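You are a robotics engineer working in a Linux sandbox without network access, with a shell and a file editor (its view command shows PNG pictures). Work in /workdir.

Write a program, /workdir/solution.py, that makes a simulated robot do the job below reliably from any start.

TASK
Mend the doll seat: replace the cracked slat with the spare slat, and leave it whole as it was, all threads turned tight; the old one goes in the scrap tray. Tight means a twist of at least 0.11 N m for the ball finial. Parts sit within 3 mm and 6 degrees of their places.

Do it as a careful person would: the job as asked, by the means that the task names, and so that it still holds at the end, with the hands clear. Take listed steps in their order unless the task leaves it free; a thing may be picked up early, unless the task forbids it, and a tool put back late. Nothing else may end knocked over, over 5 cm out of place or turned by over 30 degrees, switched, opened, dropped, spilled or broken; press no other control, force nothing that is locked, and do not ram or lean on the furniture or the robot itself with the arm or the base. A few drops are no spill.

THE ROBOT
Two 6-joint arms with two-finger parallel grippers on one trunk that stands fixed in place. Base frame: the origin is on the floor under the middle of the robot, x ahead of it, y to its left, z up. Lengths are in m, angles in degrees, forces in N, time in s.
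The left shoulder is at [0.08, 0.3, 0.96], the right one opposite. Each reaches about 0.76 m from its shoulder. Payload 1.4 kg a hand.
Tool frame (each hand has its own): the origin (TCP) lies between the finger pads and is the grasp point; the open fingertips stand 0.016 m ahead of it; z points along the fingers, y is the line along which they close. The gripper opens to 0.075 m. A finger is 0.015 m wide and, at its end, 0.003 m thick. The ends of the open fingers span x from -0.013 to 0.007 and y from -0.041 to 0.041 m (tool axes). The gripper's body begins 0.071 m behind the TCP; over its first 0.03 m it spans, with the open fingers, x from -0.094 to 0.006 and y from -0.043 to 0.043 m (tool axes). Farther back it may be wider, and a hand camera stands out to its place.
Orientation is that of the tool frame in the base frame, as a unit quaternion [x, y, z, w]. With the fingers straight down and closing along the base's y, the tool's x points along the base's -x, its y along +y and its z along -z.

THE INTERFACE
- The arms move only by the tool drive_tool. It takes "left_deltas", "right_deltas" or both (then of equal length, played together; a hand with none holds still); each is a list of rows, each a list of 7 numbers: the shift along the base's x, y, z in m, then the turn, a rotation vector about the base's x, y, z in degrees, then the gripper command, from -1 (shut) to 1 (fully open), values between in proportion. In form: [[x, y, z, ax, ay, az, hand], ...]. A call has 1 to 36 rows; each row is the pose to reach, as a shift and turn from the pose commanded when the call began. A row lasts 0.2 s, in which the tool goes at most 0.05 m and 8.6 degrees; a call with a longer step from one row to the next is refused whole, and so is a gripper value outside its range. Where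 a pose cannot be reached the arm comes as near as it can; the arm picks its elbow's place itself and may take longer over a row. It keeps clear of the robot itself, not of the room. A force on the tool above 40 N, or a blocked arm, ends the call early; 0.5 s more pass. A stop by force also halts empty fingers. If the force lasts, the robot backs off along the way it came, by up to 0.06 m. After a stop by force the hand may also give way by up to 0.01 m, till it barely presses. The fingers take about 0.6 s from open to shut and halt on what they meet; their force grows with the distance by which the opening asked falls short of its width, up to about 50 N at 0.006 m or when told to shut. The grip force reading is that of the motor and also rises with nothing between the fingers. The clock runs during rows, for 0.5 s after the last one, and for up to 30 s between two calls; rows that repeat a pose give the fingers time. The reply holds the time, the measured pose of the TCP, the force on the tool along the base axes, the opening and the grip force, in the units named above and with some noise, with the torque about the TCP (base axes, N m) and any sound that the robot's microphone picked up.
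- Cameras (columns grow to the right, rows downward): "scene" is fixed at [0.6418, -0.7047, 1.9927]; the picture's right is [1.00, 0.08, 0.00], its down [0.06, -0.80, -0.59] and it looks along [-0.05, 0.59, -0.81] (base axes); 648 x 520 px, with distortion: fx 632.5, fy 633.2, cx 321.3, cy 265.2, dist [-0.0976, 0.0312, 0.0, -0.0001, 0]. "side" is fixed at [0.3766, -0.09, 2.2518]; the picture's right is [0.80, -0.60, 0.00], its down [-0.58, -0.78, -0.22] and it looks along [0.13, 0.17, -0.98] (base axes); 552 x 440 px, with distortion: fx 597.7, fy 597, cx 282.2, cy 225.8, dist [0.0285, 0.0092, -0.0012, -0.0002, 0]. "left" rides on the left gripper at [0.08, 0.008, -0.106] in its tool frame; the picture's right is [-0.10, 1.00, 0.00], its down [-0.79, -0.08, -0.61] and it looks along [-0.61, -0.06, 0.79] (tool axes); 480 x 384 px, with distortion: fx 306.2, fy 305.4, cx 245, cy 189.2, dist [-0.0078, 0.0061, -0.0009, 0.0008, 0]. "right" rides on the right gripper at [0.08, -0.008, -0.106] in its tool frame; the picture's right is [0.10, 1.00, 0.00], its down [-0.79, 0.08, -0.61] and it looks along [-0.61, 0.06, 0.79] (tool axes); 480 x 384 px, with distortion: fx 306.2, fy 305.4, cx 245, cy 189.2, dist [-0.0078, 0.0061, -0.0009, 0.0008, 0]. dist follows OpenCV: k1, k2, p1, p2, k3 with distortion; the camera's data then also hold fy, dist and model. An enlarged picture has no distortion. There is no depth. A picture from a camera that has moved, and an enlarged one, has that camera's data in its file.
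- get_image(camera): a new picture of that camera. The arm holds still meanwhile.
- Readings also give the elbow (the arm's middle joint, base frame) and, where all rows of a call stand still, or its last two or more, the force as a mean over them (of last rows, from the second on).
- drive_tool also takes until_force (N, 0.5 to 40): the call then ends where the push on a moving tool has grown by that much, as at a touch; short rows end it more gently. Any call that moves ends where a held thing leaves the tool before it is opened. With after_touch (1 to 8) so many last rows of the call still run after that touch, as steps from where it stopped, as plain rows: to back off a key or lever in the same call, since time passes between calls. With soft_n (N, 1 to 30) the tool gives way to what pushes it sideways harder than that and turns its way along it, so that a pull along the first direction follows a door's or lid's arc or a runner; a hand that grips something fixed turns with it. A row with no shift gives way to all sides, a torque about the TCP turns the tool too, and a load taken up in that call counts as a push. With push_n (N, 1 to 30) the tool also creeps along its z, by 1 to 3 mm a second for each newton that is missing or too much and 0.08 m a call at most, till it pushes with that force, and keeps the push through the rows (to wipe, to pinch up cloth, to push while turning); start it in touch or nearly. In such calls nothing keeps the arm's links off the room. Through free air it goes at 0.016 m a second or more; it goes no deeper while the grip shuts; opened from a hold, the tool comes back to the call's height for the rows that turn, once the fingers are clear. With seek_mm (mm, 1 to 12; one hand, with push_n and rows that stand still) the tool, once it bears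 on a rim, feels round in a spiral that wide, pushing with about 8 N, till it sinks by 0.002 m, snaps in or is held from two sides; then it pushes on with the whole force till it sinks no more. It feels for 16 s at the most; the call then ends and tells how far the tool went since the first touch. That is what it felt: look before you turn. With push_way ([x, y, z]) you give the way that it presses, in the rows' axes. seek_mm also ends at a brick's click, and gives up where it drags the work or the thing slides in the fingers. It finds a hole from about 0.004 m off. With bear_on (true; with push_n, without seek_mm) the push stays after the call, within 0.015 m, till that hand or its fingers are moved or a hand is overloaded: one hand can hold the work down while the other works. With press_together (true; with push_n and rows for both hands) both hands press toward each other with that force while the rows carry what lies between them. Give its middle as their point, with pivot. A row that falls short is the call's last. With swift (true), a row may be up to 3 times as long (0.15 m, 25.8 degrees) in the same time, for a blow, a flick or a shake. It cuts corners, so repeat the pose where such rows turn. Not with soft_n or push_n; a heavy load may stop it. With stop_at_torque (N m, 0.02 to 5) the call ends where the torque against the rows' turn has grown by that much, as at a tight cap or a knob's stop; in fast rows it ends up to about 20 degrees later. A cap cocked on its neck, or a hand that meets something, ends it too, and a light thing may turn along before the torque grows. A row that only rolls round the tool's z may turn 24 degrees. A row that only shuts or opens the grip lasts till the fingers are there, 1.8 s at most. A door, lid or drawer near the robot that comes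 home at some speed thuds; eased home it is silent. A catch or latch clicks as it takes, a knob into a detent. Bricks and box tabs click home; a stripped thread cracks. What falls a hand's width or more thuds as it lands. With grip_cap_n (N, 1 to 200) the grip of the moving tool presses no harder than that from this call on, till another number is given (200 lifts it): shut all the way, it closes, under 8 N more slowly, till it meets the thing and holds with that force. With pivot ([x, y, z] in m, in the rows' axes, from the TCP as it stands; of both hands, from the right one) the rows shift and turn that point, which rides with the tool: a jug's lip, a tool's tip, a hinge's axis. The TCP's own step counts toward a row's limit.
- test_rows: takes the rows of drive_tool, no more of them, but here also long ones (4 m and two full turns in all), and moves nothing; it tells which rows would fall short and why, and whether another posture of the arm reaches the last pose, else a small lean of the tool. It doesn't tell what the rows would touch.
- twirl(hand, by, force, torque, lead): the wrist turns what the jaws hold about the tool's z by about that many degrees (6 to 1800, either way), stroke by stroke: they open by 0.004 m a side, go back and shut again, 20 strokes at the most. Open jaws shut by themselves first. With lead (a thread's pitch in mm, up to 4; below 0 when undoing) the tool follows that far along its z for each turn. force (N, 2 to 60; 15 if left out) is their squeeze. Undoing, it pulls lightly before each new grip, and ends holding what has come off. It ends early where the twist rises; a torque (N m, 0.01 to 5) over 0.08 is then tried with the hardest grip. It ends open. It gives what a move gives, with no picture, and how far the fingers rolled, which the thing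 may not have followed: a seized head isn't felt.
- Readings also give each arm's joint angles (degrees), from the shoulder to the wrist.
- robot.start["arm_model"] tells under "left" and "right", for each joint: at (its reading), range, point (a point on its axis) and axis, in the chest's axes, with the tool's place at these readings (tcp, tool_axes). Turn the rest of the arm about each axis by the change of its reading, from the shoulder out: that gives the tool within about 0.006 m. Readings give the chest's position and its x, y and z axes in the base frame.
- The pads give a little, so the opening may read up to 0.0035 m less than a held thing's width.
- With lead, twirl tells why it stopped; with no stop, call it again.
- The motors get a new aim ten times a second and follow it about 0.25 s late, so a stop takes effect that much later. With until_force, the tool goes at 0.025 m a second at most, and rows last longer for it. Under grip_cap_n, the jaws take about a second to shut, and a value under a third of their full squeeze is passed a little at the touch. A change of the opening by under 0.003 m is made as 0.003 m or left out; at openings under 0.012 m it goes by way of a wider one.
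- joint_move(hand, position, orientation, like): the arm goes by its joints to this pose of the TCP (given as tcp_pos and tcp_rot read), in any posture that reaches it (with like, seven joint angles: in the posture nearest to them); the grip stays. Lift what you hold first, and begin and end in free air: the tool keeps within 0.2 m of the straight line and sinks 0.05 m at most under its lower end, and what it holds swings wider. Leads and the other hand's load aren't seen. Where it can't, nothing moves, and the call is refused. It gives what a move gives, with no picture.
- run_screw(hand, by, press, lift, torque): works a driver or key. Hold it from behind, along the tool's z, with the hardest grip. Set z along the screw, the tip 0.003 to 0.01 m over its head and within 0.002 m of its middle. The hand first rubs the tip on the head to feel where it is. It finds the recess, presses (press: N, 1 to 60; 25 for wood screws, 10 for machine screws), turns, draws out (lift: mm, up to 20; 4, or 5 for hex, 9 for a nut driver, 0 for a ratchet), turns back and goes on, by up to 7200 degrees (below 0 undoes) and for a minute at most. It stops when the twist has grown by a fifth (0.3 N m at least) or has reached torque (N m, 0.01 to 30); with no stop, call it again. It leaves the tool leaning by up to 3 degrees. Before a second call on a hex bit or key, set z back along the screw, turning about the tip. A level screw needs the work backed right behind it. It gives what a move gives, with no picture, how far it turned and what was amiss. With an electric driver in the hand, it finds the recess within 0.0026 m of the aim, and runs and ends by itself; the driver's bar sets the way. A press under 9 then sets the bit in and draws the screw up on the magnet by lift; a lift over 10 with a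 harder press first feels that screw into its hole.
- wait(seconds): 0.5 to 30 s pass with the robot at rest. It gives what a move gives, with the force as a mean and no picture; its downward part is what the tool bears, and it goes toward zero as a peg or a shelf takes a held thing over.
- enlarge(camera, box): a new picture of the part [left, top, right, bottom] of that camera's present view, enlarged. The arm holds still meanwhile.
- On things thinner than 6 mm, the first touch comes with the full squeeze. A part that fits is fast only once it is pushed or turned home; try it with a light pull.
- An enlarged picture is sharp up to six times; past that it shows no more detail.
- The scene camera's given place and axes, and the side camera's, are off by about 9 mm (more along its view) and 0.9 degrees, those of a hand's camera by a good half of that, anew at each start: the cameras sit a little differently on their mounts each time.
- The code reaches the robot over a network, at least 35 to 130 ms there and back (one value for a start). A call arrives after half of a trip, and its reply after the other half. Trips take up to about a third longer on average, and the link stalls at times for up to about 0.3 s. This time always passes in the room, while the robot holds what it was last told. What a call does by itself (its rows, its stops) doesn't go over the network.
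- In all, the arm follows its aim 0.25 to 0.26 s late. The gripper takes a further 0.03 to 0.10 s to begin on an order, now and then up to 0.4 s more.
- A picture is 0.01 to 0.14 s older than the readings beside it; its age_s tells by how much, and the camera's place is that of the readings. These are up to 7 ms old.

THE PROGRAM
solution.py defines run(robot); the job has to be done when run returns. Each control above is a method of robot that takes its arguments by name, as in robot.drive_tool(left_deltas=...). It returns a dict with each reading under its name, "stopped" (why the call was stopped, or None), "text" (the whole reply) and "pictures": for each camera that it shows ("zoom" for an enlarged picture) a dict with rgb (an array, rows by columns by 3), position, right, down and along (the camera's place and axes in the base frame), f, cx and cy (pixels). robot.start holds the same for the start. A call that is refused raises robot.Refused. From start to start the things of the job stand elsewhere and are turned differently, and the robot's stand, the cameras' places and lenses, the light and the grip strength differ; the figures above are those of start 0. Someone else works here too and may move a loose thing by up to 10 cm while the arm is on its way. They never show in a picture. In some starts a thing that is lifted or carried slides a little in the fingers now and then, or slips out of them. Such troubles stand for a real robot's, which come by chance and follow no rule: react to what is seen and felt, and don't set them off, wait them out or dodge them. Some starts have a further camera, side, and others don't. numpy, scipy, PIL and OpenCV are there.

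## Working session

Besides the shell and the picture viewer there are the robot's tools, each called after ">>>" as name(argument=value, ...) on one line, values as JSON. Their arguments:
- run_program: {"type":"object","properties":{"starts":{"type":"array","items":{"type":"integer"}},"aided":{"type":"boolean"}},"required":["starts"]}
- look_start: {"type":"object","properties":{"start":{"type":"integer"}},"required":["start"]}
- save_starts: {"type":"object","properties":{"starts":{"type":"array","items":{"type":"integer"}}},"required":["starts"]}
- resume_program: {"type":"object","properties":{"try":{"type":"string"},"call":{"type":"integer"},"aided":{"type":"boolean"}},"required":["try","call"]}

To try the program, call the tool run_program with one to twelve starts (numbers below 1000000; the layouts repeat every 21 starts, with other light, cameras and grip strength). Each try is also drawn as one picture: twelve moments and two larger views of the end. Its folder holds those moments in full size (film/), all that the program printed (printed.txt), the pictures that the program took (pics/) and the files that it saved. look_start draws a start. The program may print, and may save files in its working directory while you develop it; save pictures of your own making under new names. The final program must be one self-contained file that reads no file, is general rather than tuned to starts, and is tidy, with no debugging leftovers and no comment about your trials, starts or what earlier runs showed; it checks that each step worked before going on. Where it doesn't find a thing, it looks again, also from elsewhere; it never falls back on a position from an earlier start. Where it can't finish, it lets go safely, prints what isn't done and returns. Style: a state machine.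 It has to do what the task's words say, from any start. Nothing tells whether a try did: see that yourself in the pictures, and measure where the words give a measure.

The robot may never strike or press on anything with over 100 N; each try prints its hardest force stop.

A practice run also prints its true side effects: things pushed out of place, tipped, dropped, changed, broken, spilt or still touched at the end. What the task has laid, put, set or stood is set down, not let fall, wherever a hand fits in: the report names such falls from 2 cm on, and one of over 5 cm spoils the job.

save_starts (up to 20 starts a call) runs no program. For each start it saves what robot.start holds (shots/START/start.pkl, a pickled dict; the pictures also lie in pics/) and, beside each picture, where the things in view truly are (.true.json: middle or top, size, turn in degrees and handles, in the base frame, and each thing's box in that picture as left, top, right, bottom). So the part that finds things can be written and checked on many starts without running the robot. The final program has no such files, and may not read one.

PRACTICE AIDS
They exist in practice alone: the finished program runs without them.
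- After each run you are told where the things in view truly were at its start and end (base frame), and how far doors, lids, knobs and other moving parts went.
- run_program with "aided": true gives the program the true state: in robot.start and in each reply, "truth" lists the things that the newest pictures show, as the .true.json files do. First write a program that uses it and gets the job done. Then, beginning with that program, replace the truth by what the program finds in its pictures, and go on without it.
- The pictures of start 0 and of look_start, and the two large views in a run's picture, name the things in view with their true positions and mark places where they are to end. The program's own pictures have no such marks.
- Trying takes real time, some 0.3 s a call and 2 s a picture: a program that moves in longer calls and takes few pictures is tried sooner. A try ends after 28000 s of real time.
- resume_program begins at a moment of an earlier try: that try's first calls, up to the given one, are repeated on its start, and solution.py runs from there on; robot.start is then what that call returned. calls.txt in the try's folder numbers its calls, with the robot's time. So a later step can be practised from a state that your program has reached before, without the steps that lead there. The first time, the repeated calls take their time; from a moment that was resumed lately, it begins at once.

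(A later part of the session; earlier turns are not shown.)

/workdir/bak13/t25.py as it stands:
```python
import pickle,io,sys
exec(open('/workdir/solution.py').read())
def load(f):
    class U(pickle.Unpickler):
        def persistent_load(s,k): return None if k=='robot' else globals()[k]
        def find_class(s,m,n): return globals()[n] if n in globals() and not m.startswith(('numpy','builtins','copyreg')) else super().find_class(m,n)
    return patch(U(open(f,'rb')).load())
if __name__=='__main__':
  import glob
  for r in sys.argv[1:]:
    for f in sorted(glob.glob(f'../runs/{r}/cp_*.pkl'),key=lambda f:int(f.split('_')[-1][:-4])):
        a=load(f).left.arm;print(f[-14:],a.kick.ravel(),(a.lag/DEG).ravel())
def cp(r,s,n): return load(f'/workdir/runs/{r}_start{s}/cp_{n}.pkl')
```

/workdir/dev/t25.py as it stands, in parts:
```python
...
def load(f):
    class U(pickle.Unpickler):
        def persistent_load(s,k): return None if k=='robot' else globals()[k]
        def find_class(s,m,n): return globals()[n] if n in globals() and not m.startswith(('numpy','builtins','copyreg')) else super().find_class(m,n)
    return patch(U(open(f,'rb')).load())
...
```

```bash
cd /workdir/dev; cat p3_vision.py; cat p2_shapes.py; sed -n 1,38p dims.py
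```

```text
# ---------------------------------------------------------------- pictures and pose fitting

class Body:
    """A frame, with or without a shape, whose pose in its parent is known up to sigma."""

    def __init__(self, local, shape=(), parent=None, sigma=None):
        self.shape = shape
        self.place(local, parent, sigma)

    def place(self, local, parent=None, sigma=None):
        self.local, self.expected, self.parent, self.sigma = local, local, parent, sigma

    @property
    def world(self):
        return self.local if self.parent is None else self.parent.world @ self.local

    def lineage(self):
        return [self] + (self.parent.lineage() if self.parent else [])


def clearance(movers, obstacles, least=0.04):
    """The narrowest gap between two sets of bodies, if it is under least."""
    for mover in movers:
        for obstacle in obstacles:
            there = inverse(obstacle.world) @ mover.world
            back = inverse(there)
            for one in mover.shape:
                centre = carry(there, one.centre)
                for other in obstacle.shape:
                    if other.distance(centre) < one.radius + least:
                        least = min(least, other.distance(carry(there, one.rim)).min(),
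                                    one.distance(carry(back, other.rim)).min())
    return least


def ramp(values, low, high):
    return np.clip((values - low) / (high - low), 0, 1)


def chroma(rgb):
    logs = np.log(rgb + 8)
    return np.stack([logs[..., 1] - logs[..., 0], logs[..., 1] - logs[..., 2]], -1)


class View:
    """One picture without its distortion, its material maps and the camera that took it."""

    def __init__(self, picture, camera, neutral=None, screens=()):
        self.camera, self.screens = camera, list(screens)
        self.focal = np.array([picture["f"], picture.get("fy", picture["f"])])
        self.middle = np.array([picture["cx"], picture["cy"]]) - 0.5
        self.rgb = np.asarray(picture["rgb"], np.float32)
        self.size = np.array(self.rgb.shape[1::-1])
        if "dist" in picture:
            matrix = np.diag([*self.focal, 1.0])
            matrix[:2, 2] = self.middle
            maps = cv2.initUndistortRectifyMap(matrix, np.array(picture["dist"], float), None, matrix,
                                               tuple(self.size), cv2.CV_32FC1)
            self.rgb = cv2.remap(self.rgb, *maps, cv2.INTER_CUBIC, borderMode=cv2.BORDER_REPLICATE).clip(0, 255)
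        smooth = cv2.GaussianBlur(self.rgb, (0, 0), 0.9)
        colour = chroma(smooth)
        self.neutral = self.table_colour(smooth, colour) if neutral is None else neutral
        cool, yellow = np.moveaxis(colour - self.neutral, -1, 0)
        green, lit = cool + 0.55 * yellow, ramp(smooth[..., 1], 10, 20)
        self.maps = {GREEN: ramp(green, 0.10, 0.15) * ramp(yellow, 0.04, 0.11) * ramp(smooth[..., 0], 245, 230) * lit,
                     RED: ramp(green, -0.2, -0.32) * lit}
        plain = 1 - np.maximum(self.maps[GREEN], self.maps[RED])
        self.maps[WOOD] = plain * ramp(yellow, 0.07, 0.13) * ramp(green, -0.13, -0.07) * lit
        self.maps[IVORY] = plain * np.maximum(ramp(yellow, 0.33, 0.26), ramp(green, 0.05, 0.02)) * lit
        self.maps[STEEL], self.maps[HOLE] = plain, np.ones_like(plain)
        self.glare = ramp(smooth[..., 1], 246, 252) * ramp(smooth[..., 2], 250, 242)    # may be wood, washed out

    @staticmethod
    def table_colour(rgb, colour):
        """The commonest chroma among the fairly bright, greyish pixels."""
        grey = (rgb.max(2) < 245) & (rgb[..., 1] > 0.6 * np.percentile(rgb[..., 1], 70))
        grey &= (np.abs(colour[..., 0] + 0.07) < 0.13) & (np.abs(colour[..., 1] - 0.08) < 0.16)
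        if grey.sum() < 100:
            return np.array([-0.07, 0.08])
        samples = colour[grey][::5]
        mode = np.median(samples, 0)
        for _ in range(5):
            weights = np.exp(-((samples - mode) ** 2).sum(1) / (2 * 0.025 ** 2)) + 1e-9
            mode = weights @ samples / weights.sum()
        return mode

    def project(self, points):
        local = carry(inverse(self.camera.world), points)
        return local[..., :2] / np.maximum(local[..., 2:], 1e-3) * self.focal + self.middle

    def rays(self, pixels):
        local = np.c_[(np.atleast_2d(pixels) - self.middle) / self.focal, np.ones(len(np.atleast_2d(pixels)))]
        return local / np.linalg.norm(local, axis=1, keepdims=True) @ self.camera.world[:3, :3].T

    def contains(self, pixels, border=0):
        return ((pixels >= border) & (pixels <= self.size - 1 - border)).all(-1)

    def shows(self, point):
        return bool(self.contains(self.project(point)))

    def box(self, point, zoom):
        """The part of the picture round this point that is to be enlarged."""
        half = self.size / 2 / zoom
        middle = np.clip(self.project(point), half, self.size - half)
        return [*(middle - half), *(middle + half)]

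    def cast(self, bodies, pixels):
        """Distance, material and normal of what these pixels should show."""
        rays = self.rays(pixels)
        reach, material, normal = np.full(len(rays), np.inf), np.zeros(len(rays), int), np.zeros((len(rays), 3))
        for body in list(bodies) + self.screens:
            frame = body.world
            origin, local = carry(inverse(frame), self.camera.world[:3, 3]), rays @ frame[:3, :3]
            for solid in body.shape:
                distance, face = solid.hit(origin, local)
                nearer = distance < reach
                reach[nearer], material[nearer] = distance[nearer], solid.material
                normal[nearer] = face[nearer] @ frame[:3, :3].T
        return reach, material, normal


def read_image(image, pixels):
    return cv2.remap(image, pixels.astype(np.float32), None, cv2.INTER_LINEAR, borderMode=cv2.BORDER_REPLICATE)


class Outline:
    """Points on those edges of one body that a view should show, and where it does show them."""

    SPACING = 5.0
    STEP = 0.5

    def __init__(self, view, body, bodies, creases):
        self.view, self.body = view, body
        frame, eye = body.world, view.camera.world[:3, 3]
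        edges = np.concatenate([solid.edges for solid in body.shape])
        sight = carry(inverse(frame), eye) - edges[:, 0]
        facing = np.einsum("ij,ikj->ik", sight, edges[:, 2:]) > 0
        sharp = np.einsum("ij,ij->i", edges[:, 2], edges[:, 3]) < 0.6
        depth = carry(inverse(view.camera.world) @ frame, edges[:, :2])[..., 2]
        edges = edges[((facing.sum(1) == 1) | (facing.all(1) & sharp)) & (depth.min(1) > 0.02)]
        ends = view.project(carry(frame, edges[:, :2]))
        lengths = np.linalg.norm(ends[:, 1] - ends[:, 0], axis=1) + 1e-9
        walked = np.cumsum(lengths)
        marks = np.arange(self.SPACING / 2, lengths.sum(), self.SPACING)
        index = np.searchsorted(walked, marks)
        part = 1 - (walked[index] - marks) / lengths[index]
        points = edges[index, 0] + part[:, None] * (edges[index, 1] - edges[index, 0])
        pixels = view.project(carry(frame, points))
        keep = view.contains(pixels, 4)
        index, points, pixels = index[keep], points[keep], pixels[keep]
        self.count = 0
        if not len(points):
            return
        along = (ends[index, 1] - ends[index, 0]) / lengths[index, None]
        across = along[:, ::-1] * [-1, 1]
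        sides = np.concatenate([pixels + k * across for k in (-0.2, 0.2, -2.0, 2.0, -4.0, 4.0)])
        reach, material, normal = view.cast(bodies, sides)
        reach, material, normal = reach.reshape(6, -1), material.reshape(6, -1), normal.reshape(6, -1, 3)
        distance = np.linalg.norm(carry(frame, points) - eye, axis=1)
        keep = (np.abs(reach[:2].min(0) - distance) < 1.5 * MM + 2 * distance / view.focal[0])
        keep &= (material != HAND).all(0) & (material[2] == material[0]) & (material[3] == material[1])
        border = material[0] != material[1]
        bend = np.einsum("ij,ij->i", normal[2], normal[3]) < 0.8
        even = np.einsum("kij,kij->ki", normal[:2], normal[2:4]).min(0) > 0.9
        keep &= border | (creases & bend & even)
        self.points, self.pixels, self.across = points[keep], pixels[keep], across[keep]
        self.materials, self.border, self.count = material[:2, keep], border[keep], int(keep.sum())

    def search(self, reach):
        """Score every place within reach pixels across each edge point."""
        view, pad = self.view, int(2 / self.STEP)
        places = np.arange(-np.ceil(reach) - 2, np.ceil(reach) + 2 + self.STEP / 2, self.STEP)
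        line = self.pixels[:, None] + places[:, None] * self.across[:, None]
        along = (self.across[:, ::-1] * [-1, 1])[:, None]

        def profile(image):
            return sum(read_image(image, line + k * along) for k in (-1.6, 0, 1.6)) / 3

        rgb = profile(view.rgb)
        change = (rgb[:, pad + 1:1 - pad] - rgb[:, pad - 1:-1 - pad]) + 0.5 * (
            rgb[:, pad + 2:2 - pad] - rgb[:, pad - 2:-2 - pad])
        level = (rgb[:, :-2 * pad] + rgb[:, 2 * pad:]).mean(2) / 2 + 15
        grey = change.mean(2, keepdims=True)
        contrast = np.sqrt(grey[..., 0] ** 2 + 2 * ((change - grey) ** 2).mean(2))
        left, right = contrast[:, :-2], contrast[:, 2:]
        centre = contrast[:, 1:-1]
        peak = (centre >= left) & (centre > right)
        nudge = np.where(peak, (left - right) / (2 * np.minimum(left + right - 2 * centre, -1e-6)), 0)
        self.places = places[pad + 1:-pad - 1] + nudge * self.STEP
        strength = centre / level[:, 1:-1]
        fit = np.ones_like(strength)
        maps = {material: profile(view.maps[material]) for material in set(self.materials.ravel()) - {UNKNOWN}}
        glare = profile(view.glare)
        for side, part in enumerate((slice(1, -2 * pad - 1), slice(2 * pad + 1, -1))):
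            mine, other = self.materials[side], self.materials[1 - side]
            for material, shown in maps.items():
                possible = np.maximum(shown, glare) if material == WOOD else shown
                fit[mine == material] *= 0.04 + 0.96 * possible[mine == material][:, part]
                if material in (GREEN, WOOD, RED):
                    rows = (mine == UNKNOWN) & (other == material)
                    fit[rows] *= 1 - 0.96 * shown[rows][:, part]
        inside = view.contains(line[:, pad + 1:-pad - 1], 1)
        self.scores = peak * fit * strength ** 2 / (strength ** 2 + 0.1 ** 2) * inside

    def pull(self, blur):
        """How far each point is from the edge it most likely belongs to, and how sure that is."""
        now = ((self.view.project(carry(self.body.world, self.points)) - self.pixels) * self.across).sum(1)
        misses = self.places - now[:, None]
        weights = self.scores * np.exp(-0.5 * (misses / blur) ** 2)
        total = weights.sum(1)
        return (weights * misses).sum(1) / (total + 1e-9), total / (total + 0.15)

    def slopes(self, free):
        """Change of each point's place across its edge with each free pose."""
        camera = self.view.camera.world
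        world = carry(self.body.world, self.points)
        local = carry(inverse(camera), world)
        scaled = self.across * self.view.focal / local[:, 2:]
        push = np.c_[scaled, -(scaled * local[:, :2]).sum(1) / local[:, 2]] @ camera[:3, :3].T
        result = np.zeros((self.count, 6 * len(free)))
        for sign, chain in ((1, self.body.lineage()), (-1, self.view.camera.lineage())):
            for body in chain:
                if body in free:
                    frame, at = body.world, 6 * free.index(body)
                    result[:, at:at + 3] += sign * push @ frame[:3, :3]
                    result[:, at + 3:at + 6] += sign * np.cross(world - frame[:3, 3], push) @ frame[:3, :3]
        return result


class Fit:
    """Moves every body and camera that has a sigma until the modelled edges lie on the pictured ones."""

    def __init__(self, views, bodies, blur=8.0):
        self.views, self.bodies = views, bodies
        chains = [b for start in list(bodies) + [v.camera for v in views] for b in start.lineage()]
        self.free = [b for b in dict.fromkeys(chains) if b.sigma is not None]
        while blur > 1.0:
            self.round(blur)
            blur *= 0.55
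        self.round(0.8)

    def round(self, blur):
        outlines = [Outline(view, body, self.bodies, blur < 1.7) for view in self.views for body in self.bodies]
        self.outlines = [outline for outline in outlines if outline.count]
        for outline in self.outlines:
            outline.search(2.5 * blur + 1)
        for share in (1.0, 0.85, 0.7, 0.7):
            self.step(blur * share)

    def step(self, blur):
        trust = np.concatenate([body.sigma ** -2.0 for body in self.free])
        drift = np.concatenate([gap(np.eye(4), inverse(body.expected) @ body.local) for body in self.free])
        matrix, vector = np.diag(trust), -trust * drift
        for outline in self.outlines:
            miss, sure = outline.pull(blur)
            slopes = outline.slopes(self.free)
            weights = sure * np.where(outline.border, 1.0, 0.5) / (0.5 + blur) ** 2
            matrix += slopes.T @ (slopes * weights[:, None])
            vector += slopes.T @ (weights * miss)
        self.covariance = np.linalg.inv(matrix)
        for body, change in zip(self.free, (self.covariance @ vector).reshape(-1, 6)):
            body.local = body.local @ moved(np.eye(4), change)

    def support(self, *bodies):
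        """How many of these bodies' expected border points lie on an edge, and how many are expected."""
        found = [outline.pull(1.0)[1][outline.border] > 0.5 for outline in self.outlines if outline.body in bodies]
        found = np.concatenate(found) if found else np.zeros(0)
        return int(found.sum()), len(found)

    def score(self, bodies=None):
        """Edge points found, less those missed; creases count half."""
        return sum(((outline.pull(1.0)[1] - 0.4) * np.where(outline.border, 1.0, 0.5)).sum()
                   for outline in self.outlines if bodies is None or outline.body in bodies)


CELL = 0.008
AREA = np.stack(np.meshgrid(np.arange(-0.05, 1.05, CELL), np.arange(-0.6, 0.95, CELL), indexing="ij"), -1)


def marks(root, bodies):
    """Points spread through the coloured solids of a group, in its root's frame, by material and height."""
    found = {}
    for body in bodies:
        for solid in body.shape:
            if solid.material in (GREEN, WOOD, RED):
                ranges = zip(solid.points.min(0), solid.points.max(0))
                axes = [np.linspace(a, b, 2 * int((b - a) / 0.018 + 1) + 1)[1::2] for a, b in ranges]
                points = np.stack(np.meshgrid(*axes), -1).reshape(-1, 3)
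                frame = pose(root.world[:3, 3] * [0, 0, 1], root.world[:3, :3]) @ inverse(root.world) @ body.world
                for point in carry(frame, points[solid.distance(points) < 2 * MM]):
                    found.setdefault((solid.material, round(point[2] / 0.015) * 0.015), []).append(point[:2])
    return found


def guesses(view, root, bodies, others, allowed, count):
    """The likeliest allowed poses of a group that keeps its height and its way up, judged by its colours alone."""
    pixels = np.stack(np.meshgrid(*[np.arange(0, size, 4) for size in view.size]), -1)
    known = view.cast(others, pixels.reshape(-1, 2))[1].reshape(pixels.shape[:2])
    coloured = np.maximum(view.maps[GREEN], view.maps[WOOD])
    pad, (rows, columns) = 24, AREA.shape[:2]
    turns = np.arange(0, 360, 10)
    scores = np.zeros((len(turns), rows, columns), np.float32)
    for (material, height), points in marks(root, bodies).items():
        hidden = cv2.dilate(np.isin(known, (material, HAND)).astype(np.float32), np.ones((3, 3)))
        hidden = cv2.resize(hidden, tuple(view.size))
        image = (1.6 * view.maps[material] + 0.4 * coloured * (material != RED) - 1) * (1 - hidden)
        at = view.project(np.dstack([AREA, np.full((rows, columns), height)]))
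        layer = np.pad(read_image(cv2.blur(image, (5, 5)), at) * view.contains(at), pad)
        for score, angle in zip(scores, turns):
            for i, j in np.round(np.array(points) @ turn(z=angle)[:2, :2].T / CELL).astype(int) + pad:
                score += layer[i:i + rows, j:j + columns]
    found, scores[:, ~allowed(AREA)] = [], -np.inf
    for _ in range(count):
        k, i, j = np.unravel_index(scores.argmax(), scores.shape)
        frame = shift(*AREA[i, j], root.world[2, 3]) @ turn(z=turns[k]) @ pose(matrix=root.world[:3, :3])
        found.append((float(scores[k, i, j]), frame))
        scores[np.arange(k - 2, k + 3) % len(turns), max(i - 4, 0):i + 5, max(j - 4, 0):j + 5] = -np.inf
    return found


def ball_guesses(view, others, radius, height, allowed, count):
    """The likeliest allowed places of a pale ball with its middle at this height, judged by its round outline."""
    pixels = np.stack(np.meshgrid(*[np.arange(6, size - 6, 2) for size in view.size]), -1)
    rays, eye = view.rays(pixels.reshape(-1, 2)).reshape(*pixels.shape[:2], 3), view.camera.world[:3, 3]
    middles = eye + rays * (height - eye[2]) / np.minimum(rays[..., 2:], -0.3)
    across = np.cross(rays, view.camera.world[:3, 1])
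    across /= np.linalg.norm(across, axis=2, keepdims=True)
    image, steps, pale = np.log(cv2.GaussianBlur(view.rgb, (0, 0), 0.8) + 10), [], []
    for angle in np.arange(16) * np.pi / 8:
        out = radius * (np.cos(angle) * across + np.sin(angle) * np.cross(rays, across))
        inner, outer = view.project(middles + 0.8 * out), view.project(middles + 1.2 * out)
        steps.append(np.linalg.norm(read_image(image, inner) - read_image(image, outer), axis=2))
        pale.append(read_image(view.maps[IVORY], inner))
    known = view.cast(others, pixels[::2, ::2].reshape(-1, 2))[1].reshape(pixels[::2, ::2].shape[:2])
    hidden = cv2.dilate(np.isin(known, (IVORY, HAND)).astype(np.float32), np.ones((3, 3)))
    scores = np.percentile(steps, 25, axis=0) * np.mean(pale, axis=0) * (1 - cv2.resize(hidden, pixels.shape[1::-1]))
    found, scores[~allowed(middles)] = [], -1
    for _ in range(count):
        row, column = np.unravel_index(scores.argmax(), scores.shape)
        found.append((float(scores[row, column]), middles[row, column]))
        scores[np.linalg.norm(middles - middles[row, column], axis=2) < 2 * radius] = -1
    return found


def blemish(view, slat):
    """How strongly a line across the slat's face stands out."""
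    side = np.sign(carry(inverse(slat.world), view.camera.world[:3, 3])[1])
    x, z = np.meshgrid(np.arange(-0.05, 0.05, 0.0005), np.arange(0.011, 0.023, 0.0005))
    points = carry(slat.world, np.dstack([x, np.full_like(x, side * 0.004), z]))
    face = np.log(read_image(cv2.GaussianBlur(view.rgb, (0, 0), 1.2), view.project(points)) + 10)
    unevenness = np.linalg.norm(face - median_filter(face, (1, 25, 1)), axis=2)
    return float(np.median(unevenness.max(1)))


# ---------------------------------------------------------------- shapes (sizes in mm)

UNKNOWN, GREEN, WOOD, IVORY, STEEL, RED, HOLE, HAND = range(8)


class Solid:
    """A convex piece of one material."""

    def __init__(self, points, material):
        self.material = material
        points = np.asarray(points, float) * MM
        hull = ConvexHull(points)
        self.points = points[hull.vertices]
        first = np.unique(hull.equations.round(6), axis=0, return_index=True)[1]
        self.planes = hull.equations[first]
        self.centre = (points.min(0) + points.max(0)) / 2
        self.radius = np.linalg.norm(points - self.centre, axis=1).max()
        normal = hull.equations[:, :3]
        edges = []
        for face, others in enumerate(hull.neighbors):
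            for corner, other in enumerate(others):
                if other > face and normal[face] @ normal[other] < 0.99999:
                    ends = np.delete(hull.simplices[face], corner)
                    edges.append([points[ends[0]], points[ends[1]], normal[face], normal[other]])
        self.edges = np.array(edges)
        along = [np.linspace(a, b, int(np.linalg.norm(b - a) / 0.008) + 2)[1:-1] for a, b in self.edges[:, :2]]
        self.rim = np.concatenate([self.points] + along)

    def distance(self, points):
        """At least how far outside each point lies; below zero inside."""
        return (points @ self.planes[:, :3].T + self.planes[:, 3]).max(-1)

    def hit(self, origin, rays):
        """Distance along each unit ray (inf where it misses) and the normal there."""
        reach = np.full(len(rays), np.inf)
        normals = np.zeros((len(rays), 3))
        to_centre = self.centre - origin
        near = np.nonzero(to_centre @ to_centre - (rays @ to_centre) ** 2 < self.radius ** 2)[0]
        if len(near):
            slope = rays[near] @ self.planes[:, :3].T
            slope[np.abs(slope) < 1e-12] = 1e-12
            cross = -(self.planes[:, :3] @ origin + self.planes[:, 3]) / slope
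            entries = np.where(slope < 0, cross, -np.inf)
            entry = entries.max(1)
            inside = (entry > 0) & (entry < np.where(slope > 0, cross, np.inf).min(1))
            reach[near[inside]] = entry[inside]
            normals[near[inside]] = self.planes[entries.argmax(1)[inside], :3]
        return reach, normals


def block(xs, ys, zs, material, bevel=0.0):
    """A box; bevel is cut off all its edges."""
    points = []
    for full in range(3):
        ranges = [sorted(ends) for ends in (xs, ys, zs)]
        ranges = [(a, b) if i == full else (a + bevel, b - bevel) for i, (a, b) in enumerate(ranges)]
        points += [(x, y, z) for x in ranges[0] for y in ranges[1] for z in ranges[2]]
    return Solid(np.unique(points, axis=0), material)


def plate(outline, half_thickness, material):
    """A convex outline in x and z, drawn out along y."""
    return Solid([(x, y, z) for x, z in outline for y in (-half_thickness, half_thickness)], material)


def turned(profile, material, x=0.0, y=0.0, sides=24):
    """A convex profile of (radius, z) spun about the upright through x, y."""
    angles = np.arange(sides) * 2 * np.pi / sides
    grow = 2 / (1 + np.cos(np.pi / sides))
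    return Solid([(x + grow * r * np.cos(a), y + grow * r * np.sin(a), z) for r, z in profile for a in angles],
                 material)

#DIMS

def seat_frame():
    """The seat without its loose parts. Origin: on the table between the posts; y points to the back."""
    solids = [block((-82, 82), (-131, 13), (52, 64), WOOD, 1.0)]
    for side in (-1, 1):
        solids += [block((side * 66, side * 80), (-10.9, 10.9), (62, 166), GREEN),
                   block((side * 58.1, side * 80), (-10.9, 10.9), (0, 54), GREEN),
                   turned([(3, 165), (3, 189)], STEEL, x=side * 72, sides=12)]
        solids += [block((side * 58.1, side * 66), (lip * 4.6, lip * 10.9), (62, 166), GREEN) for lip in (-1, 1)]
    return solids


def top_rail():
    halves = [Solid([(end * x, side * y, z) for x, y in ((0, 11), (82, 11), (84, 9)) for side in (-1, 1) for z in (0, 14)],
                    GREEN) for end in (-1, 1)]
    crest = plate([(41.5 * x, 33 - 19 * x * x) for x in np.linspace(-1, 1, 13)], 4, GREEN)
    return [*halves, crest] + [turned([(3.6, 13.9), (3.6, 14.03)], HOLE, x=x) for x in (-72, 72)]


def back_slat():
    tabs = [block((side * 57.7, side * 65.5), (-4, 4), (0, 34), GREEN) for side in (-1, 1)]
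    cuts = np.linspace(-1, 1, 7)
    return tabs + [plate([(57.7 * x, z) for x in ends for z in (8.7, 29.5 - 5.1 * x * x)], 4, GREEN)
                   for ends in zip(cuts, cuts[1:])]


def ball_finial():
    ball = [(11.95 * np.sin(a), 19.1 - 11.95 * np.cos(a)) for a in np.linspace(0.3, np.pi - 0.1, 12)]
    profiles = ball, [(7.9, 0), (7.9, 4.4), (6, 5.9)], [(6, 4.4), (6, 10)]
    return [turned(profile, IVORY) for profile in profiles] + [turned([(3.3, -0.03), (3.3, 0.1)], HOLE, sides=12)]


def slat_stand():
    ridges = [block((-72, 72), (slot + side * 4.6, slot + side * 12.5), (8, 21), WOOD)
              for slot in (-90, -30, 30, 90) for side in (-1, 1)]
    return [block((-110, 110), (-140, 140), (0, 9), WOOD)] + ridges
```

```bash
cd /workdir/dev; cat t25.py; cat mk.sh; nproc; ls /workdir/runs | tail -50 | tr '\n' ' '; python3 - <<'E'
import glob,pickle,json,numpy as np
R={}
for f in sorted(glob.glob('/workdir/shots/*/*.true.json'))+sorted(glob.glob('/workdir/shots/*/pics/*.true.json')):
    s=int(f.split('/')[3])
    d=json.load(open(f))
    T=d if isinstance(d,list) else d.get('things',d)
    for t in T:
        if isinstance(t,dict) and 'tray' in t.get('name',''):
            R[s]=t
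for s in sorted(R): print(s,{k:v for k,v in R[s].items() if k not in('box','name','size')})
E
```

```text
import pickle,io,sys
exec(open('/tmp/sol_t31.py').read())
def load(f):
    class U(pickle.Unpickler):
        def persistent_load(s,k): return None if k=='robot' else globals()[k]
        def find_class(s,m,n): return globals()[n] if n in globals() and not m.startswith(('numpy','builtins','copyreg')) else super().find_class(m,n)
    return patch(U(open(f,'rb')).load())
if __name__=='__main__':
  import glob
  for r in sys.argv[1:]:
    for f in sorted(glob.glob(f'../runs/{r}/cp_*.pkl'),key=lambda f:int(f.split('_')[-1][:-4])):
        a=load(f).left.arm;print(f[-14:],a.kick.ravel(),(a.lag/DEG).ravel())
def cp(r,s,n): return load(f'/workdir/runs/{r}_start{s}/cp_{n}.pkl')
#!/bin/bash
# ./mk.sh files... ; CP=run:start:call embeds a checkpoint
cd /workdir/dev; cat p1_geom.py p2_shapes.py dims.py p3_vision.py p4_arm.py p5_scene.py p6_work.py p7_job.py dbg.py xdev.py "$@" > ../solution.py
if [ -n "$CP" ]; then IFS=: read r s n <<<"$CP"; echo "CP_N=$n;CP='$(base64 -w0 ../runs/${r}_start$s/cp_$n.pkl)'" >> ../solution.py; else echo "CP=None" >> ../solution.py; fi
python3 -m py_compile ../solution.py
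2
068_start50 068_start51 068_start52 068_start53 068_start54 068_start55 069_start45 069_start46 069_start56 069_start57 069_start58 069_start59 069_start60 069_start61 069_start62 069_start63 069_start64 069_start65 070_start46 070_start55 070_start57 070_start58 071_start66 071_start67 071_start68 071_start69 071_start70 071_start71 071_start72 071_start73 071_start74 071_start75 071_start76 071_start77 072_start78 072_start79 072_start80 072_start81 072_start82 072_start83 072_start84 072_start85 073_start78 073_start79 073_start80 073_start81 073_start82 073_start84 073_start86 073_start87 0 {'centre': [0.683, -0.094, 0.737], 'yaw': -41.0, 'tilt': 0, 'foot_top_z': [0.72, 0.755]}
1 {'centre': [0.652, -0.16, 0.737], 'yaw': -47.0, 'tilt': 0, 'foot_top_z': [0.72, 0.755]}
2 {'centre': [0.688, -0.031, 0.737], 'yaw': -38.0, 'tilt': 0, 'foot_top_z': [0.72, 0.755]}
3 {'centre': [0.737, -0.176, 0.737], 'yaw': -66.0, 'tilt': 0, 'foot_top_z': [0.72, 0.755]}
4 {'centre': [0.636, -0.122, 0.737], 'yaw': -56.0, 'tilt': 0, 'foot_top_z': [0.72, 0.755]}
5 {'centre': [0.601, -0.091, 0.737], 'yaw': -34.0, 'tilt': 0, 'foot_top_z': [0.72, 0.755]}
6 {'centre': [0.676, -0.037, 0.737], 'yaw': -77.0, 'tilt': 0, 'foot_top_z': [0.72, 0.755]}
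7 {'centre': [0.646, -0.096, 0.737], 'yaw': -84.0, 'tilt': 0, 'foot_top_z': [0.72, 0.755]}
8 {'centre': [0.601, -0.12, 0.737], 'yaw': -50.0, 'tilt': 0, 'foot_top_z': [0.72, 0.755]}
9 {'centre': [0.622, -0.154, 0.737], 'yaw': -61.0, 'tilt': 0, 'foot_top_z': [0.72, 0.755]}
10 {'centre': [0.671, -0.062, 0.737], 'yaw': -37.0, 'tilt': 0, 'foot_top_z': [0.72, 0.755]}
11 {'centre': [0.664, -0.035, 0.737], 'yaw': -7.0, 'tilt': 0, 'foot_top_z': [0.72, 0.755]}
13 {'centre': [0.632, -0.151, 0.737], 'yaw': -40.0, 'tilt': 0, 'foot_top_z': [0.72, 0.755]}
14 {'centre': [0.691, -0.104, 0.737], 'yaw': -23.0, 'tilt': 0, 'foot_top_z': [0.72, 0.755]}
15 {'centre': [0.76, -0.163, 0.737], 'yaw': -45.0, 'tilt': 0, 'foot_top_z': [0.72, 0.755]}
16 {'centre': [0.709, -0.148, 0.737], 'yaw': -77.0, 'tilt': 0, 'foot_top_z': [0.72, 0.755]}
17 {'centre': [0.654, 0.015, 0.737], 'yaw': -67.0, 'tilt': 0, 'foot_top_z': [0.72, 0.755]}
18 {'centre': [0.585, -0.113, 0.737], 'yaw': -55.0, 'tilt': 0, 'foot_top_z': [0.72, 0.755]}
19 {'centre': [0.61, -0.006, 0.737], 'yaw': -46.0, 'tilt': 0, 'foot_top_z': [0.72, 0.755]}
20 {'centre': [0.704, -0.069, 0.737], 'yaw': -26.0, 'tilt': 0, 'foot_top_z': [0.72, 0.755]}
21 {'centre': [0.683, -0.094, 0.737], 'yaw': -41.0, 'tilt': 0, 'foot_top_z': [0.72, 0.755]}
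22 {'centre': [0.652, -0.16, 0.737], 'yaw': -47.0, 'tilt': 0, 'foot_top_z': [0.72, 0.755]}
23 {'centre': [0.688, -0.031, 0.737], 'yaw': -38.0, 'tilt': 0, 'foot_top_z': [0.72, 0.755]}
24 {'centre': [0.737, -0.176, 0.737], 'yaw': -66.0, 'tilt': 0, 'foot_top_z': [0.72, 0.755]}
25 {'centre': [0.636, -0.122, 0.737], 'yaw': -56.0, 'tilt': 0, 'foot_top_z': [0.72, 0.755]}
26 {'centre': [0.601, -0.091, 0.737], 'yaw': -34.0, 'tilt': 0, 'foot_top_z': [0.72, 0.755]}
27 {'centre': [0.676, -0.037, 0.737], 'yaw': -77.0, 'tilt': 0, 'foot_top_z': [0.72, 0.755]}
28 {'centre': [0.646, -0.096, 0.737], 'yaw': -84.0, 'tilt': 0, 'foot_top_z': [0.72, 0.755]}
29 {'centre': [0.601, -0.12, 0.737], 'yaw': -50.0, 'tilt': 0, 'foot_top_z': [0.72, 0.755]}
30 {'centre': [0.622, -0.154, 0.737], 'yaw': -61.0, 'tilt': 0, 'foot_top_z': [0.72, 0.755]}
31 {'centre': [0.671, -0.062, 0.737], 'yaw': -37.0, 'tilt': 0, 'foot_top_z': [0.72, 0.755]}
32 {'centre': [0.664, -0.035, 0.737], 'yaw': -7.0, 'tilt': 0, 'foot_top_z': [0.72, 0.755]}
34 {'centre': [0.632, -0.151, 0.737], 'yaw': -40.0, 'tilt': 0, 'foot_top_z': [0.72, 0.755]}
35 {'centre': [0.691, -0.104, 0.737], 'yaw': -23.0, 'tilt': 0, 'foot_top_z': [0.72, 0.755]}
36 {'centre': [0.76, -0.163, 0.737], 'yaw': -45.0, 'tilt': 0, 'foot_top_z': [0.72, 0.755]}
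37 {'centre': [0.709, -0.148, 0.737], 'yaw': -77.0, 'tilt': 0, 'foot_top_z': [0.72, 0.755]}
38 {'centre': [0.654, 0.015, 0.737], 'yaw': -67.0, 'tilt': 0, 'foot_top_z': [0.72, 0.755]}
39 {'centre': [0.585, -0.113, 0.737], 'yaw': -55.0, 'tilt': 0, 'foot_top_z': [0.72, 0.755]}
```

```bash
cd /workdir/dev; sed -n 1,420p p6_work.py
```

```text
# ---------------------------------------------------------------- working with one hand

TIGHT, THREAD_RATE = 0.23, 0.013    # the twist aimed for, in N m, and its rise for each degree
HARD, GENTLE = 50, 20               # the usual grip, and the one for a thread that runs freely, in N
PRESS = 20                          # the push that keeps the seat from turning along, in N
EASY = 10                           # degrees left to the joints' limits that count as ample
MARGIN = 0.018                      # how much wider than a part the fingers open
DOWN = np.array([0.0, 0.0, -1.0])
FANNED = 0, 30, -30, 60, -60, 90, -90   # the camera's headings, from straight away from the shoulder


def azimuth(arm, position):
    out = position - arm.chain.points[0]
    return np.arctan2(out[1], out[0]) / DEG


def foot_heading(frame):
    """The way in which the foot of a finial points that has fallen over."""
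    return np.arctan2(-frame[1, 2], -frame[0, 2]) / DEG


def likely_stud(spots, depths, slant):
    """Where a stud most likely is, by how deep its tip came into the mouth of a finial that landed at these spots."""
    x, y = np.meshgrid(np.arange(-5, 6, 0.1), np.arange(-1, 1.05, 0.1))
    cost = (x / slant - 0.4) ** 2 / 0.7 ** 2 + y ** 2 / 0.25 ** 2
    for spot, depth in zip(spots / MM, depths / MM):
        off = np.hypot(x - spot[0], y - spot[1])
        cost += np.minimum((depth - np.clip(1.2 - 0.65 * off, 0, 1)) ** 2 / 0.35 ** 2, 4) + 3 * np.exp(-4 * off ** 2)
    return np.array([x.flat[cost.argmin()], y.flat[cost.argmin()]]) * MM


class Stroke:
    """A turn of the hand about the upright through the ball between its fingers, as far as the arm can go."""

    def __init__(self, arm, ball, angle, pull):
        grasp = arm.tool
        centre = carry(grasp, carry(inverse(grasp), ball) * [1, 0, 1])
        self.arm, self.sense, self.done = arm, np.sign(angle), 0.0
        self.angles, self.path = [0.0], [arm.joints()]
        for part in np.linspace(0, 1, int(abs(angle) / 2.5) + 2)[1:]:
            axis = shift(*centre + part * (pull + [0, 0, PITCH * angle / 360])) @ turn(z=part * angle)
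            angles = arm.angles_for(axis @ shift(*-centre) @ grasp, self.path[-1])
            if arm.chain.room(angles) < 0.5:
                break
            self.angles.append(part * abs(angle))
            self.path.append(angles)
        if self.angles[-1] < abs(angle) / 4:
            raise Trouble(f"the {arm.side} arm has no room to turn")

    @property
    def finished(self):
        return abs(self.done) >= self.angles[-1]

    def advance(self, angle, force, ease=False):
        """Turn on by so many degrees at the most while pressing with this force; gives the twist felt."""
        begin = abs(self.done)
        end = min(begin + abs(angle), self.angles[-1])
        marks = np.linspace(begin, end, int((end - begin) / 7.4) + 2)
        path = np.transpose([np.interp(marks, self.angles, joint) for joint in np.transpose(self.path)])
        self.arm.bear(path, force, ease)
        self.done = self.sense * end
        return self.arm.reading("moment")[2]


class Worker:
    """What one hand can do with the parts, checked by its camera."""

    def __init__(self, arm, scene, rest):
        self.arm, self.scene, self.rest_view = arm, scene, rest
        self.focus = None

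    @property
    def load(self):
        """The part in this hand, if any."""
        return next(iter(self.scene.held(self.arm)), None)

    def has_slipped(self):
        return self.load is not None and self.arm.opening < 0.35 * self.load.width(self.load.grip)

    def look(self, *details, blur=8.0, loose=None):
        if self.has_slipped():
            raise Trouble(f"the {self.load.name} has slipped out of the fingers")
        return self.scene.look(self.arm, self.focus, details, blur, loose)

    def tool_for(self, body, goal):
        """The tool pose that takes this body, which goes with the hand, to the goal."""
        return goal @ inverse(body.world) @ self.arm.body.world

    # ---- getting about

    def leaned(self, tool, floor=0.0):
        """This pose, leaned outward till the arm reaches it and lifted till the hand and its load clear a floor."""
        arm, load = self.arm, self.load
        out = turn(z=azimuth(arm, tool[:3, 3]))
        inward = np.sign(wrap(heading(out) - heading(tool) - 180))
        hanging = [np.array([[0, 0, 0.02], [-0.095, 0, -0.055], [0.106, 0, -0.097]])]
        hanging = np.concatenate(hanging + [carry(load.local, solid.points) for solid in (load.shape if load else ())])
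        for room, yaw, lean in product((3, 0), (0, 10, 25), range(0, 60, 3)):
            frame = out @ turn(y=-lean) @ inverse(out) @ turn(z=inward * yaw) @ pose(matrix=tool[:3, :3])
            frame[:3, 3] = *tool[:2, 3], max(tool[2, 3], floor - carry(frame, hanging)[:, 2].min())
            if arm.room(frame) > room:
                return frame
        raise Trouble(f"the {arm.side} arm cannot reach {tool[:3, 3].round(3)}")

    def aloft(self, tool):
        """A pose over this one, clear of the trunk, from which the hand and its load pass over the seat."""
        out = (tool[:3, 3] - self.arm.chain.points[0]) * [1, 1, 0]
        return self.leaned(shift(*out * max(0.0, 0.23 / np.linalg.norm(out) - 1)) @ tool, SEAT_TOP + 0.025)

    def fly(self, goal):
        """Go up, and across by the joints to a pose over the goal."""
        arm = self.arm
        path = arm.plan([self.aloft(arm.tool)], 0.12)
        over = arm.angles_for(self.aloft(goal))
        count = int(np.abs(over - path[-1]).max() / (6 * DEG)) + 1
        arm.go(path + list(np.linspace(path[-1], over, count + 1)[1:]))
        arm.anchor()

    def travel(self, goal, focus):
        """Come down to a pose that follows what the camera sees of the focus."""
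        self.focus = focus
        self.fly(goal())
        self.look(blur=16.0)
        self.arm.move(self.leaned(goal()), speed=0.12)
        self.look(blur=12.0)

    def take_up(self, bearing, distance, height, yaw):
        """Go to a pose given round the shoulder."""
        self.fly(shift(*self.arm.chain.points[0][:2], height) @ turn(z=bearing) @ shift(distance) @ fingers_down(yaw))

    def rest(self):
        self.take_up(*self.rest_view)

    def tour(self, views):
        """A picture from each of these poses."""
        shots = []
        for view in views:
            self.take_up(*view)
            shots.append(self.arm.shoot())
        return shots

    def align(self, body, goal, tolerance, reach=0.0, details=(), rise=1.5 * MM):
        """Bring the hand, or the part in it, to a pose that follows what the camera sees."""
        arm, before = self.arm, np.inf
        for _ in range(14):
            miss = gap(body.world, goal())
            off, lean = np.linalg.norm(miss[:2]) + reach * abs(miss[5]), np.linalg.norm(miss[3:5]) / DEG
            note("align", mmdeg(miss))  # dev
            if off < tolerance and abs(miss[2]) < rise and lean < 2.0:
                return
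            far = off > 5 * MM or abs(miss[2]) > max(rise, 4 * MM) or lean > 2.0
            stuck, before = np.abs(arm.motors() - before).max() < 0.15 * DEG, arm.motors()
            if far and not stuck:
                arm.move(self.tool_for(body, goal()), speed=0.04)
            elif far or tilt(arm.tool) < 130:
                arm.nudge(arm.plan([self.tool_for(body, goal())], 1.0)[-1] - arm.joints())
            else:
                arm.nudge(self.wrist_step(body, miss * [1, 1, 1, 0, 0, reach > 0], abs(miss[2]) > 0.7 * rise))
            self.look(*details, blur=5.0)
        if np.linalg.norm(gap(body.world, goal())[:3]) > tolerance + rise + 3 * MM:
            raise Trouble(f"the {arm.side} hand does not get where it should")

    def swing(self, body, drop):
        """The shift to the side that sinking by this much will take back."""
        way = self.arm.jacobian(body.world[:3, 3])[:3, 1]
        return shift(*way[:2] / way[2] * drop)

    def wrist_step(self, body, miss, with_shoulder=False):
        """The change of the wrist that makes good a small miss in place and heading; the shoulder mends height."""
        rows, joints = ([0, 1, 2, 5], [1, 3, 4, 5]) if with_shoulder else ([0, 1, 5], [3, 4, 5])
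        change = np.zeros(6)
        change[joints] = np.linalg.solve(self.arm.jacobian(body.world[:3, 3])[np.ix_(rows, joints)], miss[rows])
        return change / max(1.0, np.abs(change).max() / (5 * DEG))

    # ---- choosing grips and places

    def reach(self, grip, frames):
        """Degrees left to the joints' limits where the hand holds something in these poses by this grip."""
        return min(self.arm.room(raised(frame @ grip, rise)) for frame in frames for rise in (0, 0.012))

    def suits(self, part, grip, frames):
        """Whether the hand reaches the part in these poses by this grip without touching anything else."""
        return self.reach(grip, frames) > 3 and all(
            self.scene.clearance(frame @ grip, part.width(grip) + MARGIN, ignore=[part]) > 2 * MM for frame in frames)

    def lifts(self, part, grip, frame):
        """Whether this grip takes the part off the table at this pose."""
        if self.arm.ease(frame @ grip) < 0 or not self.suits(part, grip, [frame, raised(frame, 0.03)]):
            return False
        try:
            return self.arm.permits([self.leaned(raised(frame @ grip, rise)) for rise in (0.2, 0.1, 0.05, 0)])
        except Trouble:
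            return False

    def seat_grips(self, part, home):
        """The grips that take the part between this place in the seat and the seat's top, the easy ones first."""
        frames = part.course(self.scene.seat.world @ home)
        grips = [grip for grip in part.kind.grips if self.suits(part, grip, frames)]
        return sorted(grips, key=lambda grip: -min(EASY, self.reach(grip, frames)))

    def offers(self, grip):
        """Whether the other hand can take over a bar that this one holds by its edges with this grip."""
        at_near_end, foot_to_the_right, steep = inverse(grip)[0, 3] < 0, grip[2, 1] > 0, abs(grip[0, 2]) < 0.4
        return at_near_end if self.arm.side == "left" else foot_to_the_right and steep and not at_near_end

    def table_grips(self, part, frame):
        """Grips for the part in this pose on the table: those that serve for what comes next, and makeshifts."""
        if part.kind is not FINIALS:
            if upright(frame):
                return [grip for home in part.homes for grip in self.seat_grips(part, home)], END_GRIPS
            return [[grip for grip in part.kind.edges if self.offers(grip) == good] for good in (True, False)]
        out = azimuth(self.arm, frame[:3, 3])
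        if upright(frame):
            return [[ball_grip(out - heading(frame) + yaw, pitch) for pitch in pitches for yaw in FANNED]
                    for pitches in ([self.sweep(part)[0]], [0, 20, 34, 44])]
        foot, yaws = foot_heading(frame), (0, 20, -20, 40, -40, 180, 160, -160, 140, -140)
        if tilt(frame) > 150:
            foot, yaws = out, FANNED
        level = inverse(frame) @ about_ball(carry(frame, BALL), np.eye(4))
        grips = [level @ ball_grip(foot + yaw, pitch, 0.005) for pitch in (44, 36, 20, 0, -20, -35) for yaw in yaws]
        grips.sort(key=lambda grip: -round(tilt(grip)))
        end_to_end = [level @ turn(z=foot) @ shift(3.6 * MM) @ ball_grip(side * yaw, pitch, 0.006)
                      for yaw in (90, 70, 110) for pitch in (0, 15, -15, 30, -30) for side in (1, -1)]
        return grips[:9], grips[9:] + end_to_end * bool(tilt(frame) < 130)

    def home_for(self, part):
        """The place in the seat, one or the other way round, to which the hand can take the part that it holds."""
        seat, homes = self.scene.seat.world, part.homes
        if part.kind is FINIALS:
            pitch, _, yaw = self.sweep(part)
            if part.grip[2, :3] @ fingers_down(0, pitch)[2, :3] < np.cos(15 * DEG):
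                return None
            homes = [part.home @ turn(z=yaw - back + 180 - heading(seat) - heading(part.grip)) for back in (0, 10, 25)]
        return next((home for home in homes if self.suits(part, part.grip, part.course(seat @ home))), None)

    def places(self, part):
        """Poses in which the part in the hand could be set aside, the better ones first."""
        stand = self.scene.stand.world
        if part.kind is FINIALS:
            return self.finial_places(part.grip)
        lanes = [(x, y, 0) for y in (0.245, 0.2, 0.16) for x in (0.04, 0, 0.08)]
        if by_edges(part.grip):
            lanes += [(x, y, 0) for y in (0.3, 0.22, 0.1) for x in (0.04, 0.2)]
            beds = [shift(*lane) @ turn(z=yaw) for lane in lanes for yaw in (0, 30)]
            beds += [shift(x, 0.06, RIDGE_TOP) @ turn(z=yaw) for x in (0, 0.035, -0.035) for yaw in (90, 65, 115)]
            return [stand @ bed @ turn(z=yaw) @ part.kind.lying @ turn(z=sense)
                    for bed, yaw, sense in product(beds, (0, 180), (0, 180))]
        lanes += [(x, y, STAND_TOP) for y in (0.127, -0.127) for x in (0, -0.02, 0.02)] + [(0.04, 0.29, 0)]
        return [stand @ shift(*lane) @ turn(z=sense) for lane in lanes for sense in (0, 180)]

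    def finial_places(self, grip):
        """Where a finial stands, if need be set down a little askew; then where it lies with its foot outward."""
        aside = [(0.18, y, 0) for y in (0.19, 0.25)] + [(x, 0.31, 0) for x in (0.11, 0.04, -0.02)]
        rims = [(x, y, STAND_TOP) for x in (0.09, -0.09) for y in (0.06, 0, -0.06)]
        lanes = [(x, y, 0) for y in (0.27, 0.23, 0.19) for x in (0.11, 0.04, -0.03)]
        stand = self.scene.stand.world
        aside, rims, lanes = ([shift(*spot) @ turn(z=azimuth(self.arm, spot)) for spot in carry(stand, group)]
                              for group in (aside, rims, lanes))

        def awkward(spot):
            distance = np.linalg.norm((spot[:3, 3] - self.arm.chain.points[0])[:2])
            to_the_end = carry(inverse(stand), spot[:3, 3])[0] - TABLE_END
            return abs(distance - 0.42) + 0.1 * self.scene.on_stand(spot) + 0.8 * max(0.0, 0.25 - to_the_end)

        spots = sorted(aside + rims, key=awkward) + lanes
        toward = turn(z=np.arctan2(grip[1, 2], grip[0, 2]) / DEG)
        stances = [np.eye(4), shift(z=2 * MM) @ toward @ turn(y=13) @ inverse(toward)] * bool(tilt(grip) > 115)
        standing = [spot @ turn(z=yaw + 180 - heading(stance @ grip)) @ stance
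                    for stance in stances for spot in spots for yaw in FANNED]
        rests = [fingers_down(yaw, pitch) @ inverse(grip) for pitch in (-20, -10, 0, 10, 20, 30, 42) for yaw in FANNED]
        rests = sorted((rest for rest in rests if 72 < tilt(rest) < 158),
                       key=lambda rest: max(tilt(rest), 85) + abs(foot_heading(rest)) / 2)
        lying = [spot @ about_ball([0, 0, BALL_RADIUS], rest) for rest in rests for spot in aside + lanes]
        return [place for place in standing + lying if self.arm.ease(place @ grip) > 7]

    def free_places(self, part):
        """The places, roomy ones first, where the hand sets down its part and takes it again by a grip that serves."""
        scene = self.scene
        others = [thing for thing in scene.things if thing.status == PARKED and thing is not scene.stand]

        def rank(place):
            hand = hand_bodies(place @ part.grip, part.width(part.grip) + MARGIN) + [Body(place @ part.grip, FOREARM)]
            room = clearance(hand + [Body(place, part.shape)], [scene.seat], 0.03)
            return np.digitize(tilt(place), (5, 30)), -int(room / 0.0149)

        for place in sorted(self.places(part), key=rank):
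            apart = min(clearance([Body(place, part.shape)], [other]) - 0.015 * (other in scene.finials)
                        for other in others)
            if (apart > 0.012 and self.lifts(part, part.grip, place)
                    and any(self.lifts(part, grip, place) for grip in self.table_grips(part, place)[0])):
                yield place

    def work_place(self):
        """Where the seat should stand for the work: where it is, unless the arm hardly gets over it there."""
        scene, seat = self.scene, self.scene.seat.world
        middle = shift(*carry(seat, SEAT_MIDDLE))
        inward = turn(z=azimuth(self.arm, seat[:3, 3]))[:3, 0]

        def ease(place):
            if clearance([Body(place, FRAME)], [scene.stand, scene.tray]) < 0.015 and place is not seat:
                return -90.0
            return min(EASY, *(max(self.reach(grip, part.course(place @ part.home)) for grip in part.kind.grips[:4])
                               for part in (scene.rail, scene.slats[0])))

        steps = [(0.02, 0), (0.02, 10), (0.03, 18), (0.06, 18), (0.1, 18)]
        return max([seat] + [shift(*-way * inward) @ middle @ turn(z=yaw) @ inverse(middle) @ seat
                             for way, angle in steps for yaw in (angle, -angle)], key=ease)

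    # ---- taking and setting down

    def examine(self, finial):
        """Look at a finial from close by and from several sides to see where it has come to rest, and how."""
        arm, scene, shots = self.arm, self.scene, []
        frame = about_ball(carry(finial.world, BALL), turn(z=azimuth(arm, finial.world[:3, 3])))
        arm.set_opening(FULL_OPENING)
        for yaw in (-45, 45, 0):
            hovers = (ball_grip(yaw, pitch, -distance) for distance in (0.04, 0.09, 0.2) for pitch in (0, 15, 30, 44))
            hover = next((hover for hover in hovers if self.lifts(finial, hover, frame)), None)
            if hover is not None:
                self.fly(frame @ hover)
                arm.move(frame @ hover, speed=0.12)
                shots.append(arm.shoot())
        if not shots:
            raise Trouble(f"the {finial.name} is out of reach")
        scene.lose(finial)
        dumpviews(arm, shots)  # dev
        if not scene.find_part(finial, shots):
            raise Missing(finial)
        tr(arm.link, "finial")  # dev
        finial.unsure = False

    def close_on(self, part, grip):
        """Grip the part where it is."""
        arm, attitude = self.arm, part.world
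        rolls = part.kind is FINIALS and not upright(attitude)

        def goal():
            return (about_ball(carry(part.world, BALL), attitude) if rolls else part.world) @ grip

        arm.set_opening(part.width(grip) + MARGIN)
        self.travel(lambda: raised(goal(), 0.03), part.landmark)
        self.align(arm.body, lambda: self.leaned(raised(goal(), 0.025)), 3 * MM, rise=8 * MM)
        arm.move(goal(), speed=0.05)
        self.look()
        if rolls:
            self.align(arm.body, goal, 2.0 * MM, rise=2.5 * MM)
        else:
            self.align(arm.body, goal, 1.0 * MM, 0.03)
        if by_edges(grip) and not rolls:
            arm.sink(9 * MM)
        self.clasp(part, grip)
        self.look()

    def clasp(self, part, grip, force=HARD):
        if abs(self.arm.close(force) - part.width(grip) + 1.5 * MM) > 3.5 * MM:
            raise Missing(part, "between the fingers")

    def take(self, part, grip):
        self.close_on(part, grip)
        self.hold(part)
        if part.kind is not FINIALS and by_edges(grip):
            self.square_up(part, grip)

    def hold(self, part):
        part.hang(HELD, self.arm.body, GRIPPED)

    def square_up(self, bar, grip):
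        """Note that the pads have turned the bar flat against them and drawn it to their middle."""
        across = bar.local[:3, :3] @ np.round(grip[:3, 1])
        flat = pose(matrix=rotation(np.cross(across, [0, 1, 0]))) @ bar.local
        bar.place(shift(y=-carry(flat @ grip, TIPS)[1]) @ flat, self.arm.body, GRIPPED)

    def measure(self, part):
        """Look closely at how the part lies in the fingers; gives the fit."""
        self.hold(part)
        fit = self.look(*self.details(part), loose=None if part.kind is FINIALS else part)
        self.hold(part)
        return fit

    @staticmethod
    def details(part):
        if part.kind is FINIALS:
            return [(part, (0, 0, 0.004), 4)]
        return [(part, (end * part.kind.reach, 0, 0.008), 3) for end in (-1, 1)]

    def glide(self, part, home, height, rocking):
        """Move an engaged part straight up or down to this height on the seat; rocking works it past a pinch."""
        seat, now = self.scene.seat.world, self.scene.on_seat(part)[2, 3]
        heights = np.linspace(now, height, int(abs(height - now) / 0.003) * rocking + 2)[1:]
        leans = [turn(*carry(turn(z=90 * count), [1.8, 0, 0])) for count in range(len(heights) - 1)] + [np.eye(4)]
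        goals = [seat @ raised(home, level - home[2, 3]) @ lean for level, lean in zip(heights, leans)]
        self.arm.move(*[self.tool_for(part, goal) for goal in goals], speed=0.007 if rocking else 0.03)

    def draw_out(self, part):
        """Lift the part in the hand straight off the seat; if the seat comes along, go back and rock the part."""
        scene, arm, jams = self.scene, self.arm, 0
        home = max(part.homes, key=lambda frame: frame[:3, 0] @ scene.on_seat(part)[:3, 0])
        if part.kind is FINIALS:
            home = part.home @ turn(z=heading(scene.on_seat(part)))
        while (height := scene.on_seat(part)[2, 3]) < STUD_TOP + 3 * MM:
            step = min(0.025 if jams else 0.035, STUD_TOP + 10 * MM - height)
            before = arm.tool, arm.error, arm.offset, scene.seat.local
            self.glide(part, home, height + step, jams > 0)
            try:
                rise = scene.apart(part, self.look(blur=12.0))[2, 3] - height
            except Missing:
                rise = 0.0
            note("out", round(rise * 1e3, 1), mmdeg(gap(home, scene.on_seat(part)))); tr(arm.link, part.name[-4:], "frame")  # dev
            if rise < 0.75 * step - 4 * MM:
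                tool, arm.error, arm.offset, scene.seat.local = before
                arm.move(tool, speed=0.03)
                self.look(blur=12.0)
                self.measure(part)
                jams += 1
                if jams > 3:
                    raise Trouble(f"the {part.name} does not come out")

    def lift(self):
```

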